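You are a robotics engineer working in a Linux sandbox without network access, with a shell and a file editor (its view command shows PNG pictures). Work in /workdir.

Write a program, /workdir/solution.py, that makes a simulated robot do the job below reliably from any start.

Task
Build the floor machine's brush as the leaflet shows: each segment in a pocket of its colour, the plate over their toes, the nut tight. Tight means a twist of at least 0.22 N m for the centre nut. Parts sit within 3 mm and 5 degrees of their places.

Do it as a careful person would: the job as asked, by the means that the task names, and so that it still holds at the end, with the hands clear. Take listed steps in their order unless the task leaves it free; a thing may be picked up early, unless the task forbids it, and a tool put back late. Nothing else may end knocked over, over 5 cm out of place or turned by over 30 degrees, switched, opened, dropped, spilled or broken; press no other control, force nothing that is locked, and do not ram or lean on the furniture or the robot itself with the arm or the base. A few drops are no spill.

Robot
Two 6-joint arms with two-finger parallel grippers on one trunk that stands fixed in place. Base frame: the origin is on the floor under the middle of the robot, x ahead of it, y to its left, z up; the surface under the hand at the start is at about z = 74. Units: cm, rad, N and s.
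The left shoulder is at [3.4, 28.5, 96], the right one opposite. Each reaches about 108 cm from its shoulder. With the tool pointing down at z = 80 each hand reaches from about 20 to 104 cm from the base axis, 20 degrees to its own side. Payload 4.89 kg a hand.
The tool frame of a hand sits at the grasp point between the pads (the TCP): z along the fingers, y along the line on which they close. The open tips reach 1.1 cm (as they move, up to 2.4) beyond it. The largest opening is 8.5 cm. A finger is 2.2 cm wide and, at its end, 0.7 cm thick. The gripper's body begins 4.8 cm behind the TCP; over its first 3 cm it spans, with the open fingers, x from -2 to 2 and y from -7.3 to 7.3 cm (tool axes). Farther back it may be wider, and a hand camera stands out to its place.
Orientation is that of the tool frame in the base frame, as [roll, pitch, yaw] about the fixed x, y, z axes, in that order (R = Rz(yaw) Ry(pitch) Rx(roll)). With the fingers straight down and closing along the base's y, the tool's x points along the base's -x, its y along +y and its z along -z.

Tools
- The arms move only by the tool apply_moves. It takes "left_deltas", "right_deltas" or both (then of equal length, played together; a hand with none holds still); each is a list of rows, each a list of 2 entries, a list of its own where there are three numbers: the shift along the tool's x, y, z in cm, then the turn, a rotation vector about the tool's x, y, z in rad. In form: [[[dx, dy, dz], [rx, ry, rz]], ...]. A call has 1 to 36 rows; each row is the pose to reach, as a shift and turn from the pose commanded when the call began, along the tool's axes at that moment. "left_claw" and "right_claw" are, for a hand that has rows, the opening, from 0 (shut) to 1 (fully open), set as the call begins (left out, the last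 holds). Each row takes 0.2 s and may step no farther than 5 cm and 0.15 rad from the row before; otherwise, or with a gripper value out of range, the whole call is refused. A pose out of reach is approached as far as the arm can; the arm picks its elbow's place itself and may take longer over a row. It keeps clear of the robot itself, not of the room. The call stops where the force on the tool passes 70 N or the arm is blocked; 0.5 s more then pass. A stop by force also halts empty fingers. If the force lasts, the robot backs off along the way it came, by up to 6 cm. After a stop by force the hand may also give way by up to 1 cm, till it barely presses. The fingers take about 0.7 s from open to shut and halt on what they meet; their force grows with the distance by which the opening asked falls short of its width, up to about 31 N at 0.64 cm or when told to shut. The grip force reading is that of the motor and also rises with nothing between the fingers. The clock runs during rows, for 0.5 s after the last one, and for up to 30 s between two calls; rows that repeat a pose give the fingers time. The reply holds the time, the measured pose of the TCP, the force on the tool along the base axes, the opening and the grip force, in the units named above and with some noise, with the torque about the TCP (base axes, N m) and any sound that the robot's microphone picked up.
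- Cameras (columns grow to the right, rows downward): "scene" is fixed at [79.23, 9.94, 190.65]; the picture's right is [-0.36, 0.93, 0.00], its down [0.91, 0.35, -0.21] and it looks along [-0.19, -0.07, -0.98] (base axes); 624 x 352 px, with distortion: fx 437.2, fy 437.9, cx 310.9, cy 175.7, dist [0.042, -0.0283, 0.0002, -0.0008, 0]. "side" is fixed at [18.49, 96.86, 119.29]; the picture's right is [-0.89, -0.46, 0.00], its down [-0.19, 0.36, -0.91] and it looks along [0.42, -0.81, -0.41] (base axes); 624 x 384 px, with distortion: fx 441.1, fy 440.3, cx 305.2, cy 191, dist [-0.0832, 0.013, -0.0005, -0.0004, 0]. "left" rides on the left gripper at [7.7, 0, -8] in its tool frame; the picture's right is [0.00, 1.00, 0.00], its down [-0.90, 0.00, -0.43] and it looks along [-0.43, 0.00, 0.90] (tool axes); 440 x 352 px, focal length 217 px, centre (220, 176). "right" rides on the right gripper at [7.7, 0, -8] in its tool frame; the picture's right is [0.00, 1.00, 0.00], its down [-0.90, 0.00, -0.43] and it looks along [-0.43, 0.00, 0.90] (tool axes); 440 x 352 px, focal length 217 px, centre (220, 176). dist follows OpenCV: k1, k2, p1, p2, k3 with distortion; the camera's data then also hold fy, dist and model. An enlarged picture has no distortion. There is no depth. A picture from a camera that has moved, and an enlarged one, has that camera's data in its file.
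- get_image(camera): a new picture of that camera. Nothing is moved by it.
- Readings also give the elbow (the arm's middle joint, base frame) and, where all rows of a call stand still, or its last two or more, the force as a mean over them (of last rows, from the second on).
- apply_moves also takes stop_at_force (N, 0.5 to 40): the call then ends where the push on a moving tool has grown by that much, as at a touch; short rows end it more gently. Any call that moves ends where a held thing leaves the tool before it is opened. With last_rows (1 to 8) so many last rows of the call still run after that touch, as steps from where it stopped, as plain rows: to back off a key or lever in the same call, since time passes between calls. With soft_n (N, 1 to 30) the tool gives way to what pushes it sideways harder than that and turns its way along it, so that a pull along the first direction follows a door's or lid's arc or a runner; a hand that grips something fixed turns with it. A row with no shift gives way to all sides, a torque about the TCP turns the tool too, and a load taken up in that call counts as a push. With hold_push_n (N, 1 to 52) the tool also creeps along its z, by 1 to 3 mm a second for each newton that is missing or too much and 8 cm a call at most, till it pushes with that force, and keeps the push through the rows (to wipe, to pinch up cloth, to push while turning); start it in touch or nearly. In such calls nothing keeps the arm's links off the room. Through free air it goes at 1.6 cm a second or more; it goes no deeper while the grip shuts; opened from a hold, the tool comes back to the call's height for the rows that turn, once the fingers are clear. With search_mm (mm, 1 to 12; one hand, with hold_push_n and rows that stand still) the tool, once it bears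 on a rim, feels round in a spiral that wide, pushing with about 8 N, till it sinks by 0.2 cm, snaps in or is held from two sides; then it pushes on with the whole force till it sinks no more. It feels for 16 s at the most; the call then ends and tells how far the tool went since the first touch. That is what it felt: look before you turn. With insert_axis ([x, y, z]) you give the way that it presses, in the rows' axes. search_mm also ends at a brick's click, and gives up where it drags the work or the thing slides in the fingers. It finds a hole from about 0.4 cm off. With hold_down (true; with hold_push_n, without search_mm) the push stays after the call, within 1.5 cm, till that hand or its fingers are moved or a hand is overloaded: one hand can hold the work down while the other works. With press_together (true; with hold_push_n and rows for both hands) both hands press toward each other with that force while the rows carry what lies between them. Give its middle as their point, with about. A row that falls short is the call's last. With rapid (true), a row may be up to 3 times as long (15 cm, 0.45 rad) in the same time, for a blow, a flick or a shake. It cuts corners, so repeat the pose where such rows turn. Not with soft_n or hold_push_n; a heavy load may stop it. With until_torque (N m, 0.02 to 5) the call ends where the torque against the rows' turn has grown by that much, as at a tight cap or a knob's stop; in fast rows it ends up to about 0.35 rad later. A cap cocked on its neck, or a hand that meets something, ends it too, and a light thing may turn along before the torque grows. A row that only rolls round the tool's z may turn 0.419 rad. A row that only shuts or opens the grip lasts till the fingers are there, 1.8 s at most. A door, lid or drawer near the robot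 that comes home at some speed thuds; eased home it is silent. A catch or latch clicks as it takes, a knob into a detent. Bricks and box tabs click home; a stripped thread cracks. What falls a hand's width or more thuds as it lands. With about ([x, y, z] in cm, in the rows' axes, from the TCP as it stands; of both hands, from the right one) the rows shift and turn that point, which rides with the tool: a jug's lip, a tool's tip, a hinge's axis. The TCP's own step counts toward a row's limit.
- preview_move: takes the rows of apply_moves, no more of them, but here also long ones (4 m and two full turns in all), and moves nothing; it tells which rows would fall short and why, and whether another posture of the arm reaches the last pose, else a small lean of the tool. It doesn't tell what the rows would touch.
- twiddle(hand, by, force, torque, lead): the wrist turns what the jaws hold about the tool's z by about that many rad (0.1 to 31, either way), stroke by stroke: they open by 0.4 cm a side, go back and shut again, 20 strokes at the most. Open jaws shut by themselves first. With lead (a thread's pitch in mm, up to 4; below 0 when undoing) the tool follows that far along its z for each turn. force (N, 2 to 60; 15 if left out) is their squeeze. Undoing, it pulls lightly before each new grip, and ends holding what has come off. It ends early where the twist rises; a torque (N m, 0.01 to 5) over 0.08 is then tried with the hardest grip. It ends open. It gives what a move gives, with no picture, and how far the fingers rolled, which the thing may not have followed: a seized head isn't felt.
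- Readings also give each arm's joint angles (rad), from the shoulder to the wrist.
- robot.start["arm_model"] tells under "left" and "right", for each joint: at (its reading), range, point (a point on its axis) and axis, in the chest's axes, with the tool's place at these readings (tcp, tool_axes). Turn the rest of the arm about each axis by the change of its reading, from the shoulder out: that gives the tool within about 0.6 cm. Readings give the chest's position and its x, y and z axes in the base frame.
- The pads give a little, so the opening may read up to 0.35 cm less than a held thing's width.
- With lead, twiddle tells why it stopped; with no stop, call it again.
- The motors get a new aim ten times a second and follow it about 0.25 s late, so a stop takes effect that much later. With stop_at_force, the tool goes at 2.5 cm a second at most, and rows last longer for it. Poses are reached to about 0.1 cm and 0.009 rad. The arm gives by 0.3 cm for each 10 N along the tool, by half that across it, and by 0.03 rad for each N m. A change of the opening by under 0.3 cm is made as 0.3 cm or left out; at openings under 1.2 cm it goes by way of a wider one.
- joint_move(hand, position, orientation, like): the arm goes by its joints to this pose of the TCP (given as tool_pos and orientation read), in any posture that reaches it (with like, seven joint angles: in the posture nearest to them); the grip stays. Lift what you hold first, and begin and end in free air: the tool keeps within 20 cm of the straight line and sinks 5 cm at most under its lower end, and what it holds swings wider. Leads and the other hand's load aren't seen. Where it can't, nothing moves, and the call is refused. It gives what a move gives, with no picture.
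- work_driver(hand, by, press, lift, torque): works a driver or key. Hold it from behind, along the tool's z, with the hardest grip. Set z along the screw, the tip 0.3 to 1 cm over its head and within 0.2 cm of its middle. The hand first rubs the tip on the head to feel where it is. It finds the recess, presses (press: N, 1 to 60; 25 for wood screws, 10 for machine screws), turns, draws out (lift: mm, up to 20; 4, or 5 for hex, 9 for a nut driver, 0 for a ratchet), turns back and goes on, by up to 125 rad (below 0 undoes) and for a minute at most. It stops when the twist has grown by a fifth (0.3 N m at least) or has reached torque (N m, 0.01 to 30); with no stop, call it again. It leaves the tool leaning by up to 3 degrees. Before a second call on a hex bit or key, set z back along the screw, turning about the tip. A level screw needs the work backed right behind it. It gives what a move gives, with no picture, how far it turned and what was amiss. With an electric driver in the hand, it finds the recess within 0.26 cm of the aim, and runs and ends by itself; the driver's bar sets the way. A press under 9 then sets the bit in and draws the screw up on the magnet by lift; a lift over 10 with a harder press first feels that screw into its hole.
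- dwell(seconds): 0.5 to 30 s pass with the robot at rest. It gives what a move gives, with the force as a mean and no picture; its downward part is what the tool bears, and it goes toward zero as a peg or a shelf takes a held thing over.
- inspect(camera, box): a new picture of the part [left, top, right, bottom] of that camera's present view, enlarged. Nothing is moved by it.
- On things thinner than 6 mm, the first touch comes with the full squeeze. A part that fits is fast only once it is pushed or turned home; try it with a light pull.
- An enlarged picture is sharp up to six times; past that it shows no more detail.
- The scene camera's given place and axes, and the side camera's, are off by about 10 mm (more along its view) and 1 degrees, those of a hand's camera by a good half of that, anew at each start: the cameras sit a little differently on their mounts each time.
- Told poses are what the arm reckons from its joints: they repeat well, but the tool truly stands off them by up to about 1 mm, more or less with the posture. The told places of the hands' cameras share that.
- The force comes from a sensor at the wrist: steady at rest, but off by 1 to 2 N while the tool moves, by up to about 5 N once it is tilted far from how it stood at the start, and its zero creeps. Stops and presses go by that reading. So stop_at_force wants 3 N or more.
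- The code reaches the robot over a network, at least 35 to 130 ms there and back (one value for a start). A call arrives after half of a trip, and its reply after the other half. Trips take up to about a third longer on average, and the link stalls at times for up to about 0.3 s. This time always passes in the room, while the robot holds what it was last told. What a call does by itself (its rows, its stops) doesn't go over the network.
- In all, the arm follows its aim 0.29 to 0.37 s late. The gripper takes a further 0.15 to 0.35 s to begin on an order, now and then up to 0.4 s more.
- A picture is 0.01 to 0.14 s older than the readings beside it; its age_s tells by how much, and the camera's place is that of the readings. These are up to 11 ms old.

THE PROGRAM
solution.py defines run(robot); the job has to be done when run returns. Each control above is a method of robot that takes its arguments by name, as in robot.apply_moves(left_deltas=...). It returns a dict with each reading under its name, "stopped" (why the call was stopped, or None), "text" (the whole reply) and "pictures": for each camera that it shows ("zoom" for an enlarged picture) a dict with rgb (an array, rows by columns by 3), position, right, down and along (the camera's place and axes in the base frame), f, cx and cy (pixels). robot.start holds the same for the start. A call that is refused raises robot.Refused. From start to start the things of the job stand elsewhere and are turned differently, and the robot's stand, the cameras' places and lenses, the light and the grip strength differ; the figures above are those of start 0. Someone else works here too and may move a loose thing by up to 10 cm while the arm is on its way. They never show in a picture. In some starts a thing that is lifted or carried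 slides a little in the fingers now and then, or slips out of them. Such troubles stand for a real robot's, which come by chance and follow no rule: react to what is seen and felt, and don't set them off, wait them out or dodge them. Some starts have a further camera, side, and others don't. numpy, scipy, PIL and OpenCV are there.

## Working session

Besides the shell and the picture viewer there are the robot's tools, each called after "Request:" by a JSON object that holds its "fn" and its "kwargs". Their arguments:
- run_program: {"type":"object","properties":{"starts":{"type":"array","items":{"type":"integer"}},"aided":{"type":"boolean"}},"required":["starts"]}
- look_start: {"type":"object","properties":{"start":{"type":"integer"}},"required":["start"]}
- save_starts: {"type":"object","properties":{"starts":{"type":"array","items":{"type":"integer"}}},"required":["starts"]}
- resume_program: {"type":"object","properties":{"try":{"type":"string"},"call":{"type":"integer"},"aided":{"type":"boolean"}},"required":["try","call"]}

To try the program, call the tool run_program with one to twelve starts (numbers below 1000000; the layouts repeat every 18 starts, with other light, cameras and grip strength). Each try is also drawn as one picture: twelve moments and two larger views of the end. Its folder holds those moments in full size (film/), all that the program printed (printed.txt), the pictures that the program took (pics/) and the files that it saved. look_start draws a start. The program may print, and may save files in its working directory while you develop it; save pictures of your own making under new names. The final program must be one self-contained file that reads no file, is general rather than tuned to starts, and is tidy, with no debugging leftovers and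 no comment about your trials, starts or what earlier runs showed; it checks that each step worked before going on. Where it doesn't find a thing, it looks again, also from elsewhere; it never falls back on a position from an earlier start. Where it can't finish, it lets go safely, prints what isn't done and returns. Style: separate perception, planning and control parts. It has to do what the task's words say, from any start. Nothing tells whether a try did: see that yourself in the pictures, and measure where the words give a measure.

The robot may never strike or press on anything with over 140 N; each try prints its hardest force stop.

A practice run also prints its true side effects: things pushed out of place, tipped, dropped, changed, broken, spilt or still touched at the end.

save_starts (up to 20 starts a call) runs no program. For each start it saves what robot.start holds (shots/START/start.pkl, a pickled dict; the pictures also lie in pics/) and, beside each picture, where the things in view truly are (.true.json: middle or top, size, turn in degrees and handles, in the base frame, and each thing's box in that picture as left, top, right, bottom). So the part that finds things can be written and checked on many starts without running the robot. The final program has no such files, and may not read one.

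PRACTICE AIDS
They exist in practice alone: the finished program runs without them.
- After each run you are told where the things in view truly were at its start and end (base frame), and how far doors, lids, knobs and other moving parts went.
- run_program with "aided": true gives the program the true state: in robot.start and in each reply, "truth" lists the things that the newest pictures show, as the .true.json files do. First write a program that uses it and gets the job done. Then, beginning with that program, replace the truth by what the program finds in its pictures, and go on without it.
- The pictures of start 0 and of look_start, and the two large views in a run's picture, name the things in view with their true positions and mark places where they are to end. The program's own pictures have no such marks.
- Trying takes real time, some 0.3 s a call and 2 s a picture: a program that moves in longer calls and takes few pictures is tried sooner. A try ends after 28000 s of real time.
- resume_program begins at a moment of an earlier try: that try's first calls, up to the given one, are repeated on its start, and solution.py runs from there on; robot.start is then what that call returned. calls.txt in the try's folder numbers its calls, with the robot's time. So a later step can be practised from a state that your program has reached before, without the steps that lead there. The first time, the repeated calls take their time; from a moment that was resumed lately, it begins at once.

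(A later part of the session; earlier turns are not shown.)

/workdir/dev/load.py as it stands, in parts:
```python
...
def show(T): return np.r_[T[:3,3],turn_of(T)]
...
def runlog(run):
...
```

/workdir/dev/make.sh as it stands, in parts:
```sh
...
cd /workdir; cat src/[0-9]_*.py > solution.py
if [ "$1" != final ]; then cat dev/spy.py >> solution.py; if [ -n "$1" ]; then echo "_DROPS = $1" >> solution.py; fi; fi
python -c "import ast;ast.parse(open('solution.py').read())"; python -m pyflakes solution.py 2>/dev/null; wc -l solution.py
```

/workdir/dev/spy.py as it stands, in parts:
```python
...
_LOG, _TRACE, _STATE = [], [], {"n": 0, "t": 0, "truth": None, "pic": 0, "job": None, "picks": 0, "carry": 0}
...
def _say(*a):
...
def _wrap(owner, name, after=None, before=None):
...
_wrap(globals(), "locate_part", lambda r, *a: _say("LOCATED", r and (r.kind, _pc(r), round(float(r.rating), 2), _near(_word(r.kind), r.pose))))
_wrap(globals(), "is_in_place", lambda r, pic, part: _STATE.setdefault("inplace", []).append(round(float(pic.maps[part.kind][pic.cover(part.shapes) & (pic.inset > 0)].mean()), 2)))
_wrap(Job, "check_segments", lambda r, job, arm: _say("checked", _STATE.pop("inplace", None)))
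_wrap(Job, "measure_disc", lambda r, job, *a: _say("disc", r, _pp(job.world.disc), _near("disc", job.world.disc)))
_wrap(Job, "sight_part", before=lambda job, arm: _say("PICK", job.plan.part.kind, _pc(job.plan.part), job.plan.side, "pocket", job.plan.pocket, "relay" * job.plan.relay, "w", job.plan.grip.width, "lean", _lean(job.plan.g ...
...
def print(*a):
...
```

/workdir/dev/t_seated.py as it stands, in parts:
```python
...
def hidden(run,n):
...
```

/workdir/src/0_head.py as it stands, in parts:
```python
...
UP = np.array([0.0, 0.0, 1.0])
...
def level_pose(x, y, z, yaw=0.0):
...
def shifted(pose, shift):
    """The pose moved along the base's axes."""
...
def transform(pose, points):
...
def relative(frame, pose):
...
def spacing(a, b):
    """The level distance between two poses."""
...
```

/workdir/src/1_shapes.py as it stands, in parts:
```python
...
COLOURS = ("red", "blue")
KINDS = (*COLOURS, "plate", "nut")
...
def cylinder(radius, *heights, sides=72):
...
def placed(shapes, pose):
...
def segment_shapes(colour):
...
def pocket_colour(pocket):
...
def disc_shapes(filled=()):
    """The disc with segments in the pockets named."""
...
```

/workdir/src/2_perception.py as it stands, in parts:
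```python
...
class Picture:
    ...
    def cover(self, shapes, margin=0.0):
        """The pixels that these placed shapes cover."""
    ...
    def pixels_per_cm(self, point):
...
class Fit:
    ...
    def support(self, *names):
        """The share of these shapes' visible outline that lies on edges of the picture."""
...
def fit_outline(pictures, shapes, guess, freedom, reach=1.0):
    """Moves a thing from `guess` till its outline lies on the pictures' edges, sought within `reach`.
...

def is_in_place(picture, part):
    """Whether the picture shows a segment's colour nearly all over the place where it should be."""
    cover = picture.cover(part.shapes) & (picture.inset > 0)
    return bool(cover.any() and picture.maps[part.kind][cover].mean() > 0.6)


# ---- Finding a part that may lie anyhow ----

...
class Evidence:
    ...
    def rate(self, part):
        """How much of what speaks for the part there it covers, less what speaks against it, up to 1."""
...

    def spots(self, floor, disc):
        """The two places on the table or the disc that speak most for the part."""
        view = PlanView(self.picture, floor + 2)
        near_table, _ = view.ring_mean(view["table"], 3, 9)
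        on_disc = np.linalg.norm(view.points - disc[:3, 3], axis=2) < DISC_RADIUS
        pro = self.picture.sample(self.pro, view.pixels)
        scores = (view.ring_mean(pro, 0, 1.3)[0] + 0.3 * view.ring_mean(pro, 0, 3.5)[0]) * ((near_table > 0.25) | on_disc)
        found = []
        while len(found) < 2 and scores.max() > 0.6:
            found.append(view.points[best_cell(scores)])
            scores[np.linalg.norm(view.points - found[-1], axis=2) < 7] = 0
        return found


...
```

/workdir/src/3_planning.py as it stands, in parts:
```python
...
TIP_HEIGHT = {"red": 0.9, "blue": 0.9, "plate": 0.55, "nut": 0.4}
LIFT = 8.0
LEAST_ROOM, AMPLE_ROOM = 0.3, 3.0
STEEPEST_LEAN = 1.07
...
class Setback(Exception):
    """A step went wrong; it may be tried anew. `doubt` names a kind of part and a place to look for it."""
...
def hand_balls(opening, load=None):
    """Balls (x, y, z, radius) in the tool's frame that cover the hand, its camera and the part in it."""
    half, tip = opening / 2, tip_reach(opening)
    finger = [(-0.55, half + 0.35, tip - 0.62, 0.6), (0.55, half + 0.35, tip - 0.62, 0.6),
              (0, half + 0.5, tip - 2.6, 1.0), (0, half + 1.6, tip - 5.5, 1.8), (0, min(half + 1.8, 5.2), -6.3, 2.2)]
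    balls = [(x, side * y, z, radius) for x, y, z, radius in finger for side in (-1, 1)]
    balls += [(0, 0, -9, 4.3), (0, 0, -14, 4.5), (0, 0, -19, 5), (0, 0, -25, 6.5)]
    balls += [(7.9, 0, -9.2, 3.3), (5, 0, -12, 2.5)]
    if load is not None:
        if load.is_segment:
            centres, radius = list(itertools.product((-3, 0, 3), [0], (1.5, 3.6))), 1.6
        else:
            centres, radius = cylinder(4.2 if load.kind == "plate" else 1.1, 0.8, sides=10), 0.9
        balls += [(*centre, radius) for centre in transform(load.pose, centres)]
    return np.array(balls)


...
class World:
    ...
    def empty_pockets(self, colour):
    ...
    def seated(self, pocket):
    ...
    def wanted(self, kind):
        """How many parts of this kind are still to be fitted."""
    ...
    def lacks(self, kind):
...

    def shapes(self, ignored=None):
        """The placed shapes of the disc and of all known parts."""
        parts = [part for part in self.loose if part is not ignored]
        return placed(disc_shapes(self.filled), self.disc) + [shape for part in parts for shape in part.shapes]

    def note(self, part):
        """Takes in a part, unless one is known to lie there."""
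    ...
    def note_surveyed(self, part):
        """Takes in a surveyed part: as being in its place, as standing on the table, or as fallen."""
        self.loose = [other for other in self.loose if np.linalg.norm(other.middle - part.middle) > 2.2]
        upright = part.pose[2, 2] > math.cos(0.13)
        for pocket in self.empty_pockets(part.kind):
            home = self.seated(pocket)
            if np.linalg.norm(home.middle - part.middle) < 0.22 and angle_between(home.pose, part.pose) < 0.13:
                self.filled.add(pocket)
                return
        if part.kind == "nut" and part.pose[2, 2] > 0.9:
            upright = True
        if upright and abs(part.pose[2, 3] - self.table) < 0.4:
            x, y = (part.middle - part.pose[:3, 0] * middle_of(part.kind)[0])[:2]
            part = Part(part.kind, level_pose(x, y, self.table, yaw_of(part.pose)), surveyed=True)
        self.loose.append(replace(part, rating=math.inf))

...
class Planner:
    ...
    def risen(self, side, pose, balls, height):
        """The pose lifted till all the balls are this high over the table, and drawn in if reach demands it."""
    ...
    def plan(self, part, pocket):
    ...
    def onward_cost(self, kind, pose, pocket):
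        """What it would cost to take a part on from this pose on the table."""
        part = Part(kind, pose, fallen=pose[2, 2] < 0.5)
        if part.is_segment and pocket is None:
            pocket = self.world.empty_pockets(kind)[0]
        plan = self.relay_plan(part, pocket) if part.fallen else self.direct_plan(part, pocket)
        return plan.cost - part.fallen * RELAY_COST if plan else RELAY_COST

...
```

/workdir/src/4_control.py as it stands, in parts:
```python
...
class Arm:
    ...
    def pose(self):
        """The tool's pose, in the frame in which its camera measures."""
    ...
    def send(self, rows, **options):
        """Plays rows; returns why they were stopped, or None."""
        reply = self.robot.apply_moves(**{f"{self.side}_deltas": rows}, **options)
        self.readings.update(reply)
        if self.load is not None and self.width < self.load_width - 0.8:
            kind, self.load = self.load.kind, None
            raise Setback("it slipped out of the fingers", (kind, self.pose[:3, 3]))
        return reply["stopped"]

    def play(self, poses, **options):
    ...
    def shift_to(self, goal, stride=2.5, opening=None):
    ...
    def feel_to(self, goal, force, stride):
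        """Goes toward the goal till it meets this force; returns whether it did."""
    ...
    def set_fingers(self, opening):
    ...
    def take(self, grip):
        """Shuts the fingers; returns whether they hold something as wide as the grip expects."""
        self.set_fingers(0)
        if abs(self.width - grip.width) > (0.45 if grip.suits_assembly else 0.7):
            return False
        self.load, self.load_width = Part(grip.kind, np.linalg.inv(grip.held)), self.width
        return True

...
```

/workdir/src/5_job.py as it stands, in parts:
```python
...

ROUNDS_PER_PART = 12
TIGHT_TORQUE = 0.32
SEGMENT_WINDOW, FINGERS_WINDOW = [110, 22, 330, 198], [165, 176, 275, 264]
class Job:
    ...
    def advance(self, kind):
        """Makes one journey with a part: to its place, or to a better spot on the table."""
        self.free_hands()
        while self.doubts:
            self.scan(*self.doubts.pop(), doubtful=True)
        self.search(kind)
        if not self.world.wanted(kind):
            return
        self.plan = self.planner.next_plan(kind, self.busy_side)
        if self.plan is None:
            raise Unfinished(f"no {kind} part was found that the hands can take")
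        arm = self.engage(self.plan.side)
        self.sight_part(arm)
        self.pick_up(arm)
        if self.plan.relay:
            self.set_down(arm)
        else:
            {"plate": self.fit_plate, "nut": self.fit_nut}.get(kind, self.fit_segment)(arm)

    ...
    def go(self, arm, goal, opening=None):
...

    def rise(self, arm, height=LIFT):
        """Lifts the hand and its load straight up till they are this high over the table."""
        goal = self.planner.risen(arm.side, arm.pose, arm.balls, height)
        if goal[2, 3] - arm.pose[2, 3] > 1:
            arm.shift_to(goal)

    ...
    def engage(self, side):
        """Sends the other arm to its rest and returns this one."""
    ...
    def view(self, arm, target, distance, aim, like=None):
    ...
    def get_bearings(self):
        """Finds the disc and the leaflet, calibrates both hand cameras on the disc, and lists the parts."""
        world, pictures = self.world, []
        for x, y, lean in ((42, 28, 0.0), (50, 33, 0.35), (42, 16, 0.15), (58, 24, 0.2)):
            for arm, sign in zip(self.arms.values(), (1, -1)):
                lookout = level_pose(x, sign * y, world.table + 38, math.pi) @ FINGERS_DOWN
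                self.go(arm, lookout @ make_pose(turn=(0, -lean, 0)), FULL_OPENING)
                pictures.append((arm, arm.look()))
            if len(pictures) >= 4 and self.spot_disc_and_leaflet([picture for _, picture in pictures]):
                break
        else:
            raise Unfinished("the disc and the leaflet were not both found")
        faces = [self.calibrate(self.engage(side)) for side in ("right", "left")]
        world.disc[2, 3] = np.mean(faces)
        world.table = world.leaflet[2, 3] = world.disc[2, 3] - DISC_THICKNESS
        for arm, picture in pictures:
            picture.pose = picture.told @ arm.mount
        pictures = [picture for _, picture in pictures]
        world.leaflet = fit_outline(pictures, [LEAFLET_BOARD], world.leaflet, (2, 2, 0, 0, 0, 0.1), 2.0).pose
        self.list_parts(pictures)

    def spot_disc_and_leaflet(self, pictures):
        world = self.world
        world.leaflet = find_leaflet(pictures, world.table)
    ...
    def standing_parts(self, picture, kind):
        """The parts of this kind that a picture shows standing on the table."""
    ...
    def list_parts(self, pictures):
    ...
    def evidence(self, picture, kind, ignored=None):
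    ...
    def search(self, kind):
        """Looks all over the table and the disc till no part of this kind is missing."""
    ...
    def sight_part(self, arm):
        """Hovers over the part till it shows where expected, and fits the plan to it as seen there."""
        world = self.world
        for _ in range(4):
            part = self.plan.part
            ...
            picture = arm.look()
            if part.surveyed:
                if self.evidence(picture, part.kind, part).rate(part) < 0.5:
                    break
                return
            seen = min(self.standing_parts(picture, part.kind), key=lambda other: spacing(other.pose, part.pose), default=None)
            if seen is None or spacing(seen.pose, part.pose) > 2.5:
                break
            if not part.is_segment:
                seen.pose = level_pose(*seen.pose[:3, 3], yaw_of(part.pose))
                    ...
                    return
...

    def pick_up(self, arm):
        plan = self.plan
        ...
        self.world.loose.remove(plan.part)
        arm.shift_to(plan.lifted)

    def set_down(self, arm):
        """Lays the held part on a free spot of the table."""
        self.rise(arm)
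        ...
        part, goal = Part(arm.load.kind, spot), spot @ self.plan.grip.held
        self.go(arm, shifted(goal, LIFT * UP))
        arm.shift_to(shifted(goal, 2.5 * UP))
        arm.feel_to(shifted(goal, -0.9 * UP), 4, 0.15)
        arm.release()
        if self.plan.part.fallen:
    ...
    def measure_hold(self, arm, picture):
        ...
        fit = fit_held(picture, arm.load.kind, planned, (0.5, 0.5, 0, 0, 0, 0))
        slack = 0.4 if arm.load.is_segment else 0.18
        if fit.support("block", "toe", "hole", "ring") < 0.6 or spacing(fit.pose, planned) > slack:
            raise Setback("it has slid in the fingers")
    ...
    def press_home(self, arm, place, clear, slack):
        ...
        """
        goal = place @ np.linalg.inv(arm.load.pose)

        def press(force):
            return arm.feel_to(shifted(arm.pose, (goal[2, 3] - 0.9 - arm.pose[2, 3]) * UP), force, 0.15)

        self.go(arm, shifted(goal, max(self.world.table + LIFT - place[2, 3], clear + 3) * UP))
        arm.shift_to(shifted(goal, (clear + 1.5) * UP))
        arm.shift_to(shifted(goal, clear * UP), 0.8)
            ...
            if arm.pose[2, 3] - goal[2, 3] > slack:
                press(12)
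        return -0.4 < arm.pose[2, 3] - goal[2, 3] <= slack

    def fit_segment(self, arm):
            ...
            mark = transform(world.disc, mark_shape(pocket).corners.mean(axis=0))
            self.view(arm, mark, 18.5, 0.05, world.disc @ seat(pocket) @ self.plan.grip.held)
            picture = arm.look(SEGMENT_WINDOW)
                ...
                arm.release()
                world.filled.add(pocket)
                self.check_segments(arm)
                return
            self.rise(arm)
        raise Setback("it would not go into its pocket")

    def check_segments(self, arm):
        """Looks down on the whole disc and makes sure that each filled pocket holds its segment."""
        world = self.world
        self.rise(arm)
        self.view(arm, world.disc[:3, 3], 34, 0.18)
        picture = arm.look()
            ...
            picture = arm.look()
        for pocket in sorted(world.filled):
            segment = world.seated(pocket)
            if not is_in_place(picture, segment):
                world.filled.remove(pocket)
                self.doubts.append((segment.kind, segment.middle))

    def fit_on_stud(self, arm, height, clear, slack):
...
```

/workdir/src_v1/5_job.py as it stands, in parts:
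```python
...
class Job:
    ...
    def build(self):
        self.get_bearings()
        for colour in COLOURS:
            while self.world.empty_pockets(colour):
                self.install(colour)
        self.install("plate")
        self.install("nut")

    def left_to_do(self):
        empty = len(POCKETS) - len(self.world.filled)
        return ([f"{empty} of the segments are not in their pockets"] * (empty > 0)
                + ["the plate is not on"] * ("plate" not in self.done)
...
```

```bash
cd /workdir && cat > dev/t_hold.py <<'EOF'
__name__='x'
exec(open('/workdir/dev/t_seated.py').read())
rows=[]
for run in sys.argv[1:]:
    for line in open(glob.glob(f'/workdir/runs/{run}*/trace.txt')[0]):
        m=re.match(r'\[(\d+) \d+s\] held \[(.*?)\] (\S+) \((.*?)\) \(\[(.*?)\], (\S+), (\d+)',line)
        if not m: continue
        n=int(m[1]); D=runlog(run)
        if D['log'][n-1][1].get('box')!=SEGMENT_WINDOW: continue
        rgb,p,T=hidden(run,n); x,y,z,yaw=map(float,m[4].split(',')); true=np.array(eval('['+m[5]+']'))
        guess=level_pose(x,y,z,math.radians(yaw)); side=D['log'][n-1][1]['camera']
        mid=p.cover(placed(segment_shapes('red'),guess)); kind=max(COLOURS,key=lambda c:p.maps[c][mid].mean())
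        fit=fit_outline([p],segment_shapes(kind),guess,(0.5,0.5,0.5,0,0,0),0.5)
        fit2=fit_outline([p],segment_shapes(kind),guess,(0.5,0.5,0.5,0,0.1,0),0.5)
        toe=(np.linalg.inv(p.tool)@guess)[0,0]
        print(run,n,side[0],kind[0],'toe' if toe>0 else 'heel',m[2],m[3],'| fit',show(relative(guess,fit.pose))[:3].round(2),round(fit.support('block','toe'),2),'| pitch',show(relative(guess,fit2.pose))[[0,2,4]].round(2),'| true dz',round(true[2]-2.55-z,2),m[7])
EOF
python dev/t_hold.py 012_start10 012_start3 012_start5 012_start6
```

```text
012_start10 43 l r heel -15   5 0.99 | fit [ 0.04 -0.01 -0.11] 0.99 | pitch [-0.   -0.26  0.05] | true dz -0.02 0
012_start10 60 l r heel -28  -3 0.67 | fit [ 0.19  0.05 -0.86] 0.99 | pitch [ 0.16 -1.02  0.05] | true dz -0.85 2
012_start10 67 l r heel -30  -4 0.67 | fit [ 0.18  0.04 -0.85] 0.99 | pitch [ 0.15 -1.03  0.06] | true dz -0.82 2
012_start10 162 l r heel 7 4 1.0 | fit [-0.01  0.    0.01] 1.0 | pitch [-0.04 -0.16  0.06] | true dz 0.06 1
012_start10 180 r r toe 10  0 1.0 | fit [-0.03 -0.   -0.06] 1.0 | pitch [-0.02 -0.19 -0.04] | true dz 0.01 0
012_start10 196 r r toe 15 -1 1.0 | fit [0.01 0.01 0.07] 1.0 | pitch [ 0.03 -0.09 -0.05] | true dz 0.05 1
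012_start10 212 r b toe 15  1 1.0 | fit [-0.08 -0.02 -0.2 ] 1.0 | pitch [-0.06 -0.31 -0.03] | true dz 0.01 0
012_start10 228 r b toe  5 -2 0.93 | fit [-0.   -0.01  0.01] 0.94 | pitch [-0.04  0.16  0.04] | true dz 0.05 0
012_start10 262 l b heel  34 -10 0.17 | fit [ 0.17 -0.07 -0.59] 0.36 | pitch [ 0.31 -0.5  -0.03] | true dz -3.87 1
012_start10 290 l b heel -7  5 1.0 | fit [-0. -0.  0.] 1.0 | pitch [-0.02 -0.11  0.04] | true dz -0.02 0
012_start10 299 l b heel  3 -2 0.64 | fit [-0.17  0.08  0.69] 1.0 | pitch [-0.28  0.34  0.14] | true dz 0.23 10
012_start10 321 l b toe  8 -6 1.0 | fit [-0.04 -0.01 -0.1 ] 1.0 | pitch [-0.02 -0.31 -0.06] | true dz 0.02 0
012_start10 330 l b toe  9 -5 1.0 | fit [-0.03 -0.02 -0.12] 1.0 | pitch [-0.02 -0.3  -0.05] | true dz 0.05 0
012_start10 352 l b toe  6 -6 1.0 | fit [-0.04  0.   -0.13] 1.0 | pitch [-0.01 -0.3  -0.05] | true dz 0.03 0
012_start10 368 l b toe 14 -3 0.98 | fit [-0.06 -0.02 -0.18] 1.0 | pitch [-0.04 -0.35 -0.05] | true dz -0.03 0
012_start10 377 l b toe 11  0 0.77 | fit [-0.11 -0.04 -0.36] 0.98 | pitch [-0.12 -0.29  0.02] | true dz 0.01 5
012_start10 398 l b heel -1  5 0.99 | fit [-0.02  0.    0.05] 1.0 | pitch [-0.05 -0.1   0.05] | true dz 0.11 1
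012_start10 407 l b heel -1  6 1.0 | fit [-0.03 -0.    0.11] 1.0 | pitch [-0.06 -0.07  0.06] | true dz 0.04 1
012_start10 427 l b heel -6  5 1.0 | fit [-0.01 -0.    0.04] 1.0 | pitch [-0.03 -0.11  0.05] | true dz 0.04 0
012_start10 436 l b heel -4  6 0.97 | fit [-0.07 -0.01  0.36] 1.0 | pitch [-0.13  0.09  0.1 ] | true dz 0.09 5
012_start10 518 l b toe  0 -3 1.0 | fit [-0.05 -0.02 -0.18] 1.0 | pitch [-0.04 -0.34 -0.04] | true dz -0.03 0
012_start10 527 l b toe -1 -1 0.77 | fit [-0.12 -0.04 -0.33] 1.0 | pitch [-0.12 -0.33 -0.  ] | true dz 0.09 4
012_start3 42 l r toe 12 -5 1.0 | fit [0.01 0.   0.04] 1.0 | pitch [ 0.03 -0.16 -0.06] | true dz 0.04 0
012_start3 59 l r heel -6  2 1.0 | fit [ 0.01  0.01 -0.06] 1.0 | pitch [-0.03 -0.31  0.08] | true dz 0.17 0
012_start3 77 r r heel -10   0 1.0 | fit [-0.04 -0.05 -0.33] 0.93 | pitch [-0.03 -0.31 -0.01] | true dz -0.05 7
012_start3 94 r r toe  0 -1 1.0 | fit [ 0.02 -0.    0.07] 1.0 | pitch [ 0.04 -0.05 -0.04] | true dz 0.06 1
012_start3 110 r b toe 7 0 1.0 | fit [-0.04  0.01 -0.12] 1.0 | pitch [-0.01 -0.33 -0.06] | true dz 0.09 0
012_start3 127 r b heel -14   1 1.0 | fit [ 0.    0.01 -0.04] 0.97 | pitch [-0.01 -0.17  0.04] | true dz 0.08 1
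012_start3 144 l b toe  4 -4 1.0 | fit [-0.03 -0.   -0.1 ] 1.0 | pitch [-0.03 -0.07  0.01] | true dz 0.04 0
012_start3 160 l b heel 0 4 1.0 | fit [-0.01 -0.06 -0.37] 0.96 | pitch [-0.01 -0.27 -0.03] | true dz 0.06 7
012_start5 80 l r heel -1 -2 0.99 | fit [-0.12  0.1  -0.62] 0.88 | pitch [-0.06 -0.37 -0.08] | true dz -0.06 14
012_start5 96 l r toe 8 1 0.98 | fit [-0.04 -0.01 -0.14] 1.0 | pitch [-0.02 -0.3  -0.05] | true dz -0.04 1
012_start5 115 r r toe 6 1 1.0 | fit [0.01 0.   0.01] 1.0 | pitch [ 0.02 -0.1  -0.03] | true dz -0.07 1
012_start5 124 r r toe 35  7 0.76 | fit [-0.21 -0.06 -0.68] 1.0 | pitch [-0.2  -0.79 -0.03] | true dz -0.75 0
012_start5 144 r r toe 11  2 1.0 | fit [ 0.01 -0.    0.03] 1.0 | pitch [ 0.02 -0.07 -0.03] | true dz -0.07 0
012_start5 160 r r toe 15  0 1.0 | fit [-0.01  0.   -0.02] 1.0 | pitch [ 0.01 -0.14 -0.03] | true dz -0.12 0
012_start5 176 r b toe 4 0 1.0 | fit [-0.05 -0.01 -0.13] 1.0 | pitch [-0.03 -0.28 -0.04] | true dz -0.07 0
012_start5 193 r b toe 7 1 1.0 | fit [-0.02 -0.   -0.05] 1.0 | pitch [-0.01 -0.13 -0.03] | true dz 0.05 0
012_start5 211 l b toe 9 3 0.98 | fit [-0.08 -0.02 -0.2 ] 1.0 | pitch [-0.05 -0.46 -0.07] | true dz -0.1 1
012_start5 228 l b heel -8 -1 0.99 | fit [-0. -0.  0.] 0.99 | pitch [-0.05 -0.22  0.08] | true dz 0.07 0
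012_start6 42 l r toe 15  1 1.0 | fit [ 0. -0. -0.] 1.0 | pitch [ 0.01 -0.07 -0.02] | true dz -0.04 0
012_start6 58 l r toe  7 -2 1.0 | fit [0.01 0.01 0.04] 1.0 | pitch [ 0.02 -0.04 -0.02] | true dz 0.06 0
012_start6 75 r r heel -8  3 0.99 | fit [-0.    0.01  0.02] 0.99 | pitch [-0.03 -0.14  0.06] | true dz 0.03 1
012_start6 91 r r toe  6 -2 1.0 | fit [-0.01  0.   -0.02] 1.0 | pitch [ 0.02 -0.19 -0.05] | true dz 0.0 0
012_start6 108 r b heel 2 4 0.99 | fit [-0.01  0.01  0.02] 1.0 | pitch [-0.01  0.03 -0.  ] | true dz 0.06 0
012_start6 124 r b heel -4  2 1.0 | fit [-0.01 -0.01  0.04] 1.0 | pitch [-0.04 -0.11  0.05] | true dz 0.04 1
012_start6 141 l b heel -2 -1 1.0 | fit [ 0.01  0.01 -0.05] 1.0 | pitch [-0.   -0.18  0.04] | true dz -0.03 0
012_start6 157 l b toe  9 -4 1.0 | fit [-0.03  0.   -0.08] 1.0 | pitch [-0.01 -0.21 -0.04] | true dz 0.03 0
```

```bash
cd /workdir && grep -h " held " runs/01*/trace.txt | sed 's/.*\] \([0-9.]*\) (.*/\1/' | sort | uniq -c | tr '\n' ';'; grep -h "nutgap\|twiddle" runs/012*/trace.txt | cut -c1-220; grep -v _claw runs/012_start5/trace.txt | grep -v apply_moves | sed -n '4,45p' | cut -c1-170
```

```text
      1 0.17;      1 0.64;      2 0.67;      1 0.76;      2 0.77;      1 0.83;      1 0.84;      1 0.9;      4 0.91;      1 0.93;      1 0.94;      1 0.95;      4 0.97;     10 0.98;     26 0.99;    195 1.0;      1 [104 197s]    apply_moves {} [68.33, -16.1, 85.87] w 0.0 F [0.4, -0.2, -0.6] stopped in row 7 (right hand): the held thing left the tool; the commanded pose is now the measured one ;      1 [175 355s]    apply_moves {'hold_push_n': 9, 'search_mm': 3} [75.4, -8.95, 78.83] w 3.16 F [0.0, 0.4, -1.2] stopped in row 20 (left hand): it sank and bears again, or is held from two sides; the commanded pose is now the measured one ;      1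 [178 366s]    apply_moves {'hold_push_n': 9, 'search_mm': 3} [56.44, -11.72, 79.05] w 3.17 F [0.3, -0.4, 0.4] stopped in row 13 (left hand): it sank and bears again, or is held from two sides; the commanded pose is now the measured one ;      1 [183 361s]    apply_moves {'hold_push_n': 9, 'search_mm': 3} [50.97, -6.9, 79.13] w 3.17 F [0.3, 0.1, -1.3] stopped in row 20 (left hand): it sank and bears again, or is held from two sides; the commanded pose is now the measured one ;      1 [186 400s]    apply_moves {'hold_push_n': 9, 'search_mm': 3} [83.49, 7.1, 78.78] w 3.0 F [-1.5, -0.1, 2.6] stopped in row 12 (right hand): it sank and bears again, or is held from two sides; the commanded pose is now the measured one ;      1 [208 462s]    apply_moves {'hold_push_n': 9, 'search_mm': 3} [75.75, 5.91, 79.11] w 3.2 F [-0.4, -0.2, -1.2] stopped in row 20 (left hand): it sank and bears again, or is held from two sides; the commanded pose is now the measured one ;      1 [243 503s]    apply_moves {} [53.26, 37.87, 85.09] w 0.0 stopped in row 5 (left hand): the held thing left the tool; the commanded pose is now the measured one ;      1 [41 71s]    apply_moves {} [78.24, 32.47, 85.67] w 0.0 stopped in row 7 (left hand): the held thing left the tool; the commanded pose is now the measured one ;      1 [455 1076s]    apply_moves {} [77.03, 33.26, 85.22] w 0.0 stopped in row 6 (left hand): the held thing left the tool; the commanded pose is now the measured one ;      1 [546 1313s]    apply_moves {} [73.15, 23.9, 85.6] w 0.0 stopped in row 5 (left hand): the held thing left the tool; the commanded pose is now the measured one ;      1 [72 135s]    apply_moves {} [64.73, -37.47, 85.2] w 0.0 F [-0.7, -0.5, -0.5] stopped in row 5 (right hand): the held thing left the tool; the commanded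 pose is now the measured one ;      1 [73 142s]    apply_moves {} [77.5, 44.24, 84.76] w 0.0 F [-0.2, -1.0, -0.3] stopped in row 6 (left hand): the held thing left the tool; the commanded pose is now the measured one ;      1 [84 156s]    apply_moves {} [87.08, 4.58, 85.8] w 0.0 stopped in row 16 (left hand): the held thing left the tool; the commanded pose is now the measured one ;      1 [91 170s]    apply_moves {} [68.96, 6.84, 85.25] w 0.0 F [-0.1, 0.0, -0.1] stopped in row 4 (right hand): the held thing left the tool; the commanded pose is now the measured one ;[201 493s]    twiddle {'by': 20, 'force': 15, 'torque': 0.32} [65.94, -8.61, 80.93] w 5.36  15.708
[203 559s]    twiddle {'by': 20, 'force': 15, 'torque': 0.32} [66.03, -8.59, 80.69] w 5.36  15.708
[205 610s]    twiddle {'by': 20, 'force': 15, 'torque': 0.32} [65.99, -8.6, 80.44] w 5.36 the twist at the wrist rose to the torque asked for 6.65
[207 624s]    twiddle {'by': 20, 'force': 15, 'torque': 0.32} [66.0, -8.6, 80.45] w 5.36 the twist at the wrist rose to the torque asked for 0.0
[213 637s] nutgap -0.03
[267 627s]    twiddle {'by': 20, 'force': 15, 'torque': 0.32} [77.9, 5.12, 81.02] w 5.68  17.104
[269 693s]    twiddle {'by': 20, 'force': 15, 'torque': 0.32} [77.83, 5.12, 80.6] w 5.64  15.708
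[271 732s]    twiddle {'by': 20, 'force': 15, 'torque': 0.32} [77.92, 5.17, 80.56] w 5.56 the twist at the wrist rose to the torque asked for 5.009
[273 746s]    twiddle {'by': 20, 'force': 15, 'torque': 0.32} [77.93, 5.15, 80.59] w 5.36 the twist at the wrist rose to the torque asked for 0.0
[279 759s] nutgap -0.03
[196 457s]    twiddle {'by': 20, 'force': 15, 'torque': 0.32} [56.33, -11.78, 81.06] w 5.68  15.708
[198 525s]    twiddle {'by': 20, 'force': 15, 'torque': 0.32} [56.31, -11.7, 80.72] w 5.68  15.708
[200 577s]    twiddle {'by': 20, 'force': 15, 'torque': 0.32} [56.34, -11.69, 80.55] w 5.63 the twist at the wrist rose to the torque asked for 6.946
[202 592s]    twiddle {'by': 20, 'force': 15, 'torque': 0.32} [56.33, -11.7, 80.55] w 5.37 the twist at the wrist rose to the torque asked for 0.0
[208 605s] nutgap 0.01
[34 52s] PICK red (75.19,45.75,76.58,y3,t0) left pocket 2  w 3.0 lean 0 0 up 0.2
[36 59s] seen [('red', '(75.04,45.61,74.03,0.6)', 1.73, ([75.1, 45.6, 76.5], 1.0, 0)), ('red', '(76.44,57.71,74.03,173.6)', 1.7, ([76.5, 57.7, 76.5], 173.0, 0))]
[41 71s] SAY Setback with a red part: it slipped out of the fingers
[41 71s] SCAN red [78. 32.] True
[44 75s] disc False (77.78,5.54,75.43,-9.0) ([77.8, 5.5, 76.5], 81.0, 0)
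[44 75s] seen [('red', '(76.39,57.69,74.03,173.3)', 1.63, ([76.5, 57.7, 76.5], 173.0, 0)), ('red', '(77.76,33.79,74.03,-139.0)', 1.37, ([77.7, 32.3, 75.4], 41.0, 93))]
[44 75s] SURVEY red [78.2 32.8 76. ]
[51 91s] LOCATED ('red', '(77.61,32.21,75.41,y41,t92)', 1.2, ([77.7, 32.3, 75.4], 41.0, 93))
[51 91s] seen [('blue', '(86.15,49.82,74.03,-82.5)', 1.65, ([86.3, 49.8, 76.5], -82.0, 0)), ('blue', '(67.00,24.53,74.03,-2.5)', 1.59, ([67.1, 24.7, 76.5], -2.0, 0))]
[51 91s] PICK red (77.61,32.21,75.41,y41,t92) left pocket 0 relay w 7.4 lean 32 60 up 117.7
[56 103s] took True 7.36
[57 105s] spot (76.55,35.61,74.00,41.0)
[62 119s] SCAN red [77. 36.] True
[65 127s] disc False (77.78,5.54,75.43,-9.0) ([77.8, 5.5, 76.5], 81.0, 0)
[65 127s] seen [('red', '(76.54,35.57,74.03,40.7)', 1.62, ([76.6, 35.6, 76.5], 41.0, 0)), ('red', '(76.39,57.72,74.03,173.3)', 1.62, ([76.5, 57.7, 76.5], 173.0, 0))]
[65 127s] SURVEY red [77. 36. 76.]
[72 143s] LOCATED ('red', '(76.43,35.67,76.65,y41,t4)', 1.14, ([76.6, 35.6, 76.5], 41.0, 0))
[72 143s] seen [('blue', '(86.16,49.86,74.03,-82.3)', 1.66, ([86.3, 49.8, 76.5], -82.0, 0)), ('blue', '(67.03,24.56,74.03,-2.1)', 1.55, ([67.1, 24.7, 76.5], -2.0, 0))]
[72 143s] PICK red (76.43,35.67,76.58,y41,t0) left pocket 0  w 3.0 lean 0 0 up 0.3
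[80 162s] held [-1 -2] 0.99 (91.52,3.97,83.91,-8.4) ([91.0, 4.2, 86.4], -8.0, 14)
[80 162s] disc True (77.77,5.56,75.43,-9.0) ([77.8, 5.5, 76.5], 81.0, 0)
[84 169s] home True [ 0.01 -0.02  0.03]
[88 176s] disc True (77.74,5.55,75.43,-9.0) ([77.8, 5.5, 76.5], 81.0, 0)
[88 176s] checked [0.91]
[88 176s] PICK red (76.51,57.82,76.58,y175,t0) left pocket 2  w 3.0 lean 0 0 up 0.8
[90 180s] seen [('red', '(76.45,57.64,74.03,173.6)', 1.69, ([76.5, 57.7, 76.5], 173.0, 0))]
[96 193s] held [8 1] 0.98 (78.21,7.69,82.89,81.2) ([78.3, 7.7, 85.4], 81.0, 1)
[96 193s] disc True (77.79,5.58,75.43,-9.0) ([77.8, 5.5, 76.5], 81.0, 0)
[100 201s] home True [-0.01 -0.04  0.04]
[104 207s] disc True (77.78,5.54,75.43,-9.0) ([77.8, 5.5, 76.5], 81.0, 0)
[104 207s] checked [0.86, 0.96]
[105 211s] PICK red (86.72,-30.75,76.58,y-35,t0) right pocket 4  w 3.0 lean 0 0 up 0.6
[108 217s] seen [('red', '(86.73,-30.51,74.03,-31.6)', 1.63, ([86.7, -30.4, 76.5], -31.0, 0))]
[115 234s] held [6 1] 1.0 (75.69,5.92,82.72,171.2) ([75.6, 6.0, 85.2], 171.0, 1)
[115 234s] disc True (77.97,5.39,75.43,-9.0) ([77.8, 5.5, 76.5], 81.0, 0)
[119 242s] SPIRAL
[121 261s] home False [-0.29  0.26  0.75]
[124 264s] held [35  7] 0.76 (75.46,5.78,82.70,171.1) ([75.6, 5.9, 84.5], 171.0, 0)
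[124 264s] disc True (78.02,5.07,75.43,-8.7) ([77.9, 5.2, 76.5], 81.0, 0)
[128 271s] home False [-0.05  0.05  1.43]
[129 272s] SAY Setback with a red part: it would not go into its pocket
[129 272s] spot (85.49,-32.69,74.00,-31.6)
```

```bash
cd /workdir && python dev/calls.py 012_start5 112-129 | cut -c1-230; grep -h "\] held" runs/01*/trace.txt | awk '{for(i=1;i<=NF;i++) if($i ~ /^[01]\.[0-9]+$/ && $i<0.96) print}' | cut -c1-150
```

```text
112 apply r 6 {} t227.3 [87.23, -30.76, 85.27] [3.14, 0.0, -0.56] w 3.0 F [0.0, 0.1, -0.4] M [-0.02, 0.0, -0.01] 24.6 
113 apply r 20 {} t232.0 [77.19, -0.63, 85.9] [3.14, 0.01, -2.8] w 3.0 F [-0.2, 0.2, -0.7] M [-0.02, -0.04, 0.0] 24.5 
114 apply r 6 {} t233.9 [75.07, 6.12, 85.93] [3.14, 0.0, 2.99] w 3.0 F [0.0, -0.2, -0.6] M [0.03, 0.02, -0.01] 24.9 
115 inspect
116 apply r 4 {} t235.6 [68.94, 6.85, 85.23] [-3.14, -0.0, 2.99] w 3.0 F [0.4, -0.1, -0.3] M [0.01, 0.06, 0.02] 24.8 
117 apply r 4 {} t237.1 [68.91, 6.97, 81.58] [3.14, -0.0, 2.98] w 2.56 F [-0.9, -0.2, 3.4] M [-0.03, -0.08, 0.03] 24.5 
118 apply r 5 {} t238.8 [69.05, 6.99, 80.9] [3.14, 0.01, 2.99] w 2.56 F [-2.6, -1.3, 20.0] M [-0.02, -0.08, 0.01] 24.6 
119 apply r 20 {'stop_at_force': 7} t242.2 [68.99, 6.94, 79.41] [3.14, 0.0, 2.99] w 2.6 F [1.3, 0.2, 0.1] M [0.01, -0.04, 0.0] 23.1 stopped in row 14 (right hand): the force on the t
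120 apply r 20 {'hold_push_n': 9, 'search_mm': 3} t259.5 [69.18, 6.67, 79.39] [-3.14, -0.0, 2.97] w 2.6 F [1.5, 5.2, 7.1] M [0.09, 0.0, 0.26] 23.6 
121 apply r 11 {'stop_at_force': 12} t261.3 [69.17, 6.62, 79.4] [3.14, 0.0, 2.98] w 2.6 F [0.1, 3.5, 1.2] M [0.06, -0.06, 0.0] 23.0 stopped in row 6 (right hand): the force on the to
122 apply r 5 {} t263.0 [69.13, 6.44, 85.31] [-3.14, -0.0, 2.98] w 2.6 F [-0.2, -0.2, -0.9] M [0.03, -0.01, 0.0] 23.7 
123 apply r 4 {} t264.4 [75.2, 5.94, 85.9] [3.14, -0.0, 2.98] w 2.6 F [-0.2, 0.1, -0.9] M [-0.04, -0.02, -0.01] 23.5 
124 inspect
125 apply r 4 {} t266.1 [69.3, 6.56, 85.26] [-3.14, 0.0, 2.99] w 2.6 F [0.5, -0.1, -0.5] M [0.01, 0.08, -0.01] 23.5 
126 apply r 4 {} t267.6 [69.27, 6.6, 81.43] [-3.14, 0.0, 2.99] w 2.6 F [-0.3, 0.0, -0.5] M [0.01, -0.03, 0.01] 23.3 
127 apply r 4 {} t269.1 [69.29, 6.54, 80.08] [-3.14, 0.0, 2.98] w 2.6 F [0.0, 0.4, 2.9] M [-0.04, -0.13, 0.04] 23.5 
128 apply r 15 {'stop_at_force': 7} t270.6 [69.3, 6.49, 80.07] [3.14, 0.0, 2.98] w 2.6 F [0.1, 0.3, 1.3] M [-0.03, -0.13, 0.02] 23.6 stopped in row 5 (right hand): the force on the to
129 apply r 5 {} t272.3 [69.26, 6.45, 85.26] [-3.14, -0.01, 2.98] w 2.6 F [-0.2, 0.2, -0.8] M [-0.04, -0.03, -0.01] 23.4 

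[176 356s] held [0 0 0 0 0 0] 0.91 (47.94,7.70,91.71,0.0) ([47.9, 7.7, 92.5], 55.0, 0)
[72 139s] held [16  2  0  0  0  0] 0.83 (63.92,-60.37,73.99,40.7) ([63.8, -60.4, 76.6], 41.0, 0)
[164 339s] held [24  3  0  0  0  0] 0.95 (62.85,20.89,73.99,63.3) ([62.8, 20.9, 76.5], 64.0, 0)
[205 445s] held [0 0 0 0 0 0] 0.94 (62.65,-21.64,91.13,-22.3) ([62.5, -21.7, 91.9], 149.0, 0)
[75 140s] held [-2 -1  0  0  0  0] 0.9 (65.34,-24.64,82.66,-89.5) ([65.4, -24.6, 85.2], -90.0, 0)
[171 352s] held [ 0 -1  0  0  0  0] 0.91 (61.35,-16.69,91.63,-0.4) ([61.4, -16.7, 92.4], 90.0, 0)
[176 345s] held [-1  0  0  0  0  0] 0.91 (44.35,-9.67,91.61,0.1) ([44.4, -9.6, 92.4], -2.0, 0)
[194 387s] held [-4 -1  0  0  0  0] 0.84 (50.33,-31.34,74.03,-0.2) ([50.3, -31.3, 74.8], 35.0, 0)
[60 112s] held [-28  -3] 0.67 (86.06,4.76,82.60,-7.9) ([86.2, 4.8, 84.3], -8.0, 2)
[67 121s] held [-30  -4] 0.67 (86.07,4.71,82.67,-8.3) ([86.3, 4.8, 84.4], -8.0, 2)
[228 473s] held [ 5 -2] 0.93 (66.57,3.56,83.90,-142.9) ([66.5, 3.6, 86.5], -143.0, 0)
[262 548s] held [ 34 -10] 0.17 (83.97,16.34,82.72,37.2) ([83.8, 16.4, 81.4], 37.0, 1)
[299 625s] held [ 3 -2] 0.64 (83.56,15.29,82.62,35.8) ([83.7, 15.5, 85.4], 36.0, 10)
[377 846s] held [11  0] 0.77 (73.34,8.97,82.64,34.6) ([73.5, 9.1, 85.2], 35.0, 5)
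[527 1261s] held [-1 -1] 0.77 (73.99,11.52,82.66,32.0) ([74.1, 11.7, 85.3], 32.0, 4)
[124 264s] held [35  7] 0.76 (75.46,5.78,82.70,171.1) ([75.6, 5.9, 84.5], 171.0, 0)
[173 344s] held [ 1 -1] 0.91 (61.23,-16.57,91.67,-0.1) ([61.2, -16.6, 92.5], 90.0, 0)
```

```bash
cd /workdir && python - <<'EOF'
import re
def sub(path, old, new, count=1):
    s=open(path).read(); assert s.count(old)>=1, (path, old); assert count==0 or s.count(old)==count, (path, old, s.count(old)); open(path,'w').write(s.replace(old,new))
P,L,C,J='src/2_perception.py','src/3_planning.py','src/4_control.py','src/5_job.py'
# perception
sub(P,'''def is_in_place(picture, part):
    """Whether the picture shows a segment's colour nearly all over the place where it should be."""
    cover = picture.cover(part.shapes) & (picture.inset > 0)
    return bool(cover.any() and picture.maps[part.kind][cover].mean() > 0.6)


''','')
sub(P,'''    def spots(self, floor, disc):''','''    def area_over(self, disc):
        """The area on and close to the disc that speaks for the part, in square cm."""
        cover = self.picture.cover(placed(disc_shapes()[:1], disc), 2.0)
        return self.pro[cover].sum() / self.picture.pixels_per_cm(disc[:3, 3] + 3 * UP) ** 2

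    def spots(self, floor, disc):''')
# planning
sub(L,'''LIFT = 8.0
''','''LIFT, LONGEST_SLIDE = 8.0, 4.2
''')
sub(L,'''    """Balls (x, y, z, radius) in the tool's frame that cover the hand, its camera and the part in it."""''',
'''    """Balls (x, y, z, radius) in the tool's frame that cover the hand, its camera and the part in it.

    A segment gets room below it, since it may slide down to its bristles' ends and still be held.
    """''')
sub(L,'''        if load.is_segment:
            centres, radius = list(itertools.product((-3, 0, 3), [0], (1.5, 3.6))), 1.6
        else:
            centres, radius = cylinder(4.2 if load.kind == "plate" else 1.1, 0.8, sides=10), 0.9
        balls += [(*centre, radius) for centre in transform(load.pose, centres)]
''','''        if load.is_segment:
            centres, radius = transform(load.pose, list(itertools.product((-3, 0, 3), [0], (1.5, 3.6)))), 1.6
            centres = np.vstack([centres, centres + (0, 0, LONGEST_SLIDE - 0.8)])
        else:
            centres, radius = transform(load.pose, cylinder(4.2 if load.kind == "plate" else 1.1, 0.8, sides=10)), 0.9
        balls += [(*centre, radius) for centre in centres]
''')
sub(L,'''    def shapes(self, ignored=None):
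        """The placed shapes of the disc and of all known parts."""
        parts = [part for part in self.loose if part is not ignored]
        return placed(disc_shapes(self.filled), self.disc) + [shape for part in parts for shape in part.shapes]
''','''    def shapes(self, ignored=None):
        """The placed shapes of the disc and of all known parts, but for one loose part or one pocket's segment."""
        parts = [part for part in self.loose if part is not ignored]
        disc = placed(disc_shapes(self.filled - {ignored}), self.disc)
        return disc + [shape for part in parts for shape in part.shapes]
''')
sub(L,'''        self.loose = [other for other in self.loose if np.linalg.norm(other.middle - part.middle) > 2.2]
        upright = part.pose[2, 2] > math.cos(0.13)
''','''        self.loose = [other for other in self.loose if np.linalg.norm(other.middle - part.middle) > 2.2]
        self.filled = {pocket for pocket in self.filled if pocket_colour(pocket) != part.kind
                       or np.linalg.norm(self.seated(pocket).middle - part.middle) > 3}
''')
sub(L,'''        if part.kind == "nut" and part.pose[2, 2] > 0.9:
            upright = True
        if upright and''','''        upright = part.pose[2, 2] > (0.9 if part.kind == "nut" else 0.99)
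        if upright and''')
sub(L,'''            pocket = self.world.empty_pockets(kind)[0]
''','''            pocket = min(self.world.empty_pockets(kind), default=COLOURS.index(kind))
''')
# control
sub(C,'''        if self.load is not None and self.width < self.load_width - 0.8:
            kind, self.load = self.load.kind, None
            raise Setback("it slipped out of the fingers", (kind, self.pose[:3, 3]))
        return reply["stopped"]
''','''        if self.load is not None:
            self.check_hold()
        return reply["stopped"]

    def check_hold(self):
        """The fingers close further when a segment slides off its block, and right up when a part is gone."""
        closed_by, self.load_width = self.load_width - self.width, self.width
        if self.width < 1.0:
            kind, self.load = self.load.kind, None
            raise Setback("it slipped out of the fingers", (kind, self.pose[:3, 3]))
        if closed_by > (0.2 if self.load.is_segment else 0.6):
            raise Setback("it has slid in the fingers")
''')
sub(C,'''        self.set_fingers(0)
        if abs(''','''        self.set_fingers(0)
        if abs(''')
# job
sub(J,'ROUNDS_PER_PART = 12','ROUNDS_PER_PART = 20')
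sub(J,'''        self.search(kind)
        if not self.world.wanted(kind):
            return
''','''        self.search(kind)
        if self.world.filled:
            self.check_segments()
        if not self.world.wanted(kind):
            return
''')
sub(J,'''    def rise(self, arm, height=LIFT):''','''    def go_over(self, arm, goal):
        """Carries the hand's load to a safe height above this pose of the hand."""
        self.go(arm, self.planner.risen(arm.side, goal, arm.balls, LIFT))

    def rise(self, arm, height=LIFT):''')
sub(J,'''            if part.surveyed:
                if self.evidence(picture, part.kind, part).rate(part) < 0.5:
                    break
                return
            seen = min(self.standing_parts(picture, part.kind), key=lambda other: spacing(other.pose, part.pose), default=None)
            if seen is None or spacing(seen.pose, part.pose) > 2.5:
                break
''','''            standing = [] if part.fallen else self.standing_parts(picture, part.kind)
            seen = min(standing, key=lambda other: spacing(other.pose, part.pose), default=None)
            if seen is None or spacing(seen.pose, part.pose) > 2.5:
                if part.surveyed and self.evidence(picture, part.kind, part).rate(part) > 0.5:
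                    return
                break
''')
sub(J,'''        arm.shift_to(plan.lifted)

''','''        arm.shift_to(plan.lifted)
        self.rise(arm)

''')
sub(J,'''        self.go(arm, shifted(goal, LIFT * UP))
        arm.shift_to(shifted(goal, 2.5 * UP))
        arm.feel_to(shifted(goal, -0.9 * UP), 4, 0.15)
''','''        self.go_over(arm, goal)
        arm.shift_to(shifted(goal, (LONGEST_SLIDE + 0.5) * UP))
        arm.feel_to(shifted(goal, -0.9 * UP), 4, 0.15)
''')
sub(J,'''        slack = 0.4 if arm.load.is_segment else 0.18
        if fit.support("block", "toe", "hole", "ring") < 0.6 or spacing(fit.pose, planned) > slack:''','''        support, slack = (0.8, 0.4) if arm.load.is_segment else (0.6, 0.18)
        if fit.support("block", "toe", "hole", "ring") < support or spacing(fit.pose, planned) > slack:''')
sub(J,'''        goal = place @ np.linalg.inv(arm.load.pose)

        def press(force):
            return arm.feel_to(shifted(arm.pose, (goal[2, 3] - 0.9 - arm.pose[2, 3]) * UP), force, 0.15)

        self.go(arm, shifted(goal, max(self.world.table + LIFT - place[2, 3], clear + 3) * UP))
''','''        goal = place @ np.linalg.inv(arm.load.pose)
        self.go_over(arm, goal)
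''')
sub(J,'''                press(12)
''','''                arm.feel_to(shifted(arm.pose, (goal[2, 3] - 0.9 - arm.pose[2, 3]) * UP), 12, 0.15)
''')
sub(J,'''self.view(arm, mark, 18.5, 0.05,''','''self.view(arm, mark, 21.5, 0.05,''')
sub(J,'''                world.filled.add(pocket)
                self.check_segments(arm)
                return
''','''                world.filled.add(pocket)
                return
''')
sub(J,'''    def check_segments(self, arm):
        """Looks down on the whole disc and makes sure that each filled pocket holds its segment."""
        world = self.world
        self.rise(arm)
''','''    def check_segments(self):
        """Looks down on the whole disc and makes sure that each filled pocket holds its segment upright."""
        world, arm = self.world, self.engage(self.busy_side)
        self.rise(arm)
''')
sub(J,'''        for pocket in sorted(world.filled):
            segment = world.seated(pocket)
            if not is_in_place(picture, segment):
                world.filled.remove(pocket)
                self.doubts.append((segment.kind, segment.middle))
''','''        for colour in COLOURS:
            ratings = {pocket: self.evidence(picture, colour, pocket).rate(world.seated(pocket))
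                       for pocket in world.filled if pocket_colour(pocket) == colour}
            worst = min(ratings, key=ratings.get, default=None)
            stray = not world.lacks(colour) and self.evidence(picture, colour).area_over(world.disc) > 2
            if ratings and (stray or ratings[worst] < 0.4):
                world.filled.remove(worst)
                raise Setback(f"a {colour} segment is not upright in its pocket", (colour, world.seated(worst).middle))
''')
sub('dev/spy.py','''_wrap(globals(), "is_in_place", lambda r, pic, part: _STATE.setdefault("inplace", []).append(round(float(pic.maps[part.kind][pic.cover(part.shapes) & (pic.inset > 0)].mean()), 2)))
_wrap(Job, "check_segments", lambda r, job, arm: _say("checked", _STATE.pop("inplace", None)))
''','''_wrap(Evidence, "rate", lambda r, *a: _STATE.setdefault("inplace", []).append(round(float(r), 2)))
_wrap(Evidence, "area_over", lambda r, *a: _STATE.setdefault("inplace", []).append(f"A{r:.1f}"))
_wrap(Job, "check_segments", lambda r, job: _say("checked", _STATE.pop("inplace", None)), before=lambda job: _STATE.pop("inplace", None))
''')
EOF
grep -n "mark {pocket}\|disc_shapes(" src/*.py | head -20
```

```text
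src/1_shapes.py:68:    return Shape(f"mark {pocket}", turned, pocket_colour(pocket), "grey")
src/1_shapes.py:71:def disc_shapes(filled=()):
src/2_perception.py:420:        cover = self.picture.cover(placed(disc_shapes()[:1], disc), 2.0)
src/2_perception.py:507:        fit = fit_outline([picture], disc_shapes(), disc, (2, 2, 2, 0.03, 0.03, 0.2), 1.0)
src/2_perception.py:508:        fit = fit_outline([picture], disc_shapes()[1:], fit.pose, (1, 1, 1, 0.03, 0.03, 0.1), 0.3)
src/2_perception.py:509:        seen = marks[[fit.support(f"mark {pocket}") > 0.6 for pocket in POCKETS]]
src/3_planning.py:219:        disc = placed(disc_shapes(self.filled - {ignored}), self.disc)
src/5_job.py:138:        fits = [fit_outline([picture], disc_shapes(), guess, (2, 2, 0, 0, 0, 0.2), 1.5)
src/5_job.py:178:        fit = fit_outline(pictures, disc_shapes(world.filled), world.disc, (1, 1, 0, 0, 0, 0.1), 0.7)
src/5_job.py:191:            fits = [fit_outline([picture], disc_shapes(world.filled), disc @ level_pose(0, 0, 0, quarters * math.pi / 2),
src/5_job.py:201:        picture = self.less_leaflet(picture).without(placed(disc_shapes(world.filled)[1:], world.disc))
src/5_job.py:363:            if not self.measure_disc(arm, [picture], f"mark {pocket}"):
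```

```bash
cd /workdir && python - <<'EOF'
def sub(path, old, new, count=1):
    s=open(path).read(); assert s.count(old)==count, (path, old, s.count(old)); open(path,'w').write(s.replace(old,new))
J='src/5_job.py'
sub(J,'''        self.list_parts(pictures)
''','''        self.list_parts(pictures)
        for kind in KINDS:
            self.search(kind)
''')
EOF
cat > dev/sub.py <<'EOF'
P,L,C,J,S,H='/workdir/src/2_perception.py','/workdir/src/3_planning.py','/workdir/src/4_control.py','/workdir/src/5_job.py','/workdir/src/1_shapes.py','/workdir/src/0_head.py'
def sub(path, old, new, count=1):
    s=open(path).read(); assert s.count(old)==count, (path, old, s.count(old)); open(path,'w').write(s.replace(old,new))
EOF
dev/make.sh; python dev/t_rescue.py 4
```

```text
1900 solution.py
0 1 1 0 0 1 1 2 0 1 1 | l208/w7.4/12>15r15,l116/w7.4/45>45r23,  r117/w7.4/40>52r18,  r119/w3.7/33>60r13,   3s
1 1 1 1 0 1 1 1 1 1 0 | l118/w7.4/48>45r13,  r118/w7.4/40>52r13,  r207/w3.7/3>0r7,r117/w3.7/47>45r31,   3s
2 1 1 108 0 0 0 1 108 0 0 | l131/w7.4/48>45r23,  r117/w7.4/48>45r13,  r118/w3.7/33>60r24,   0s
3 1 0 2 1 0 1 1 0 0 1 | l118/w7.4/48>45r18,  r119/w7.4/33>60r22,  r117/w3.7/33>60r24,   0s
```

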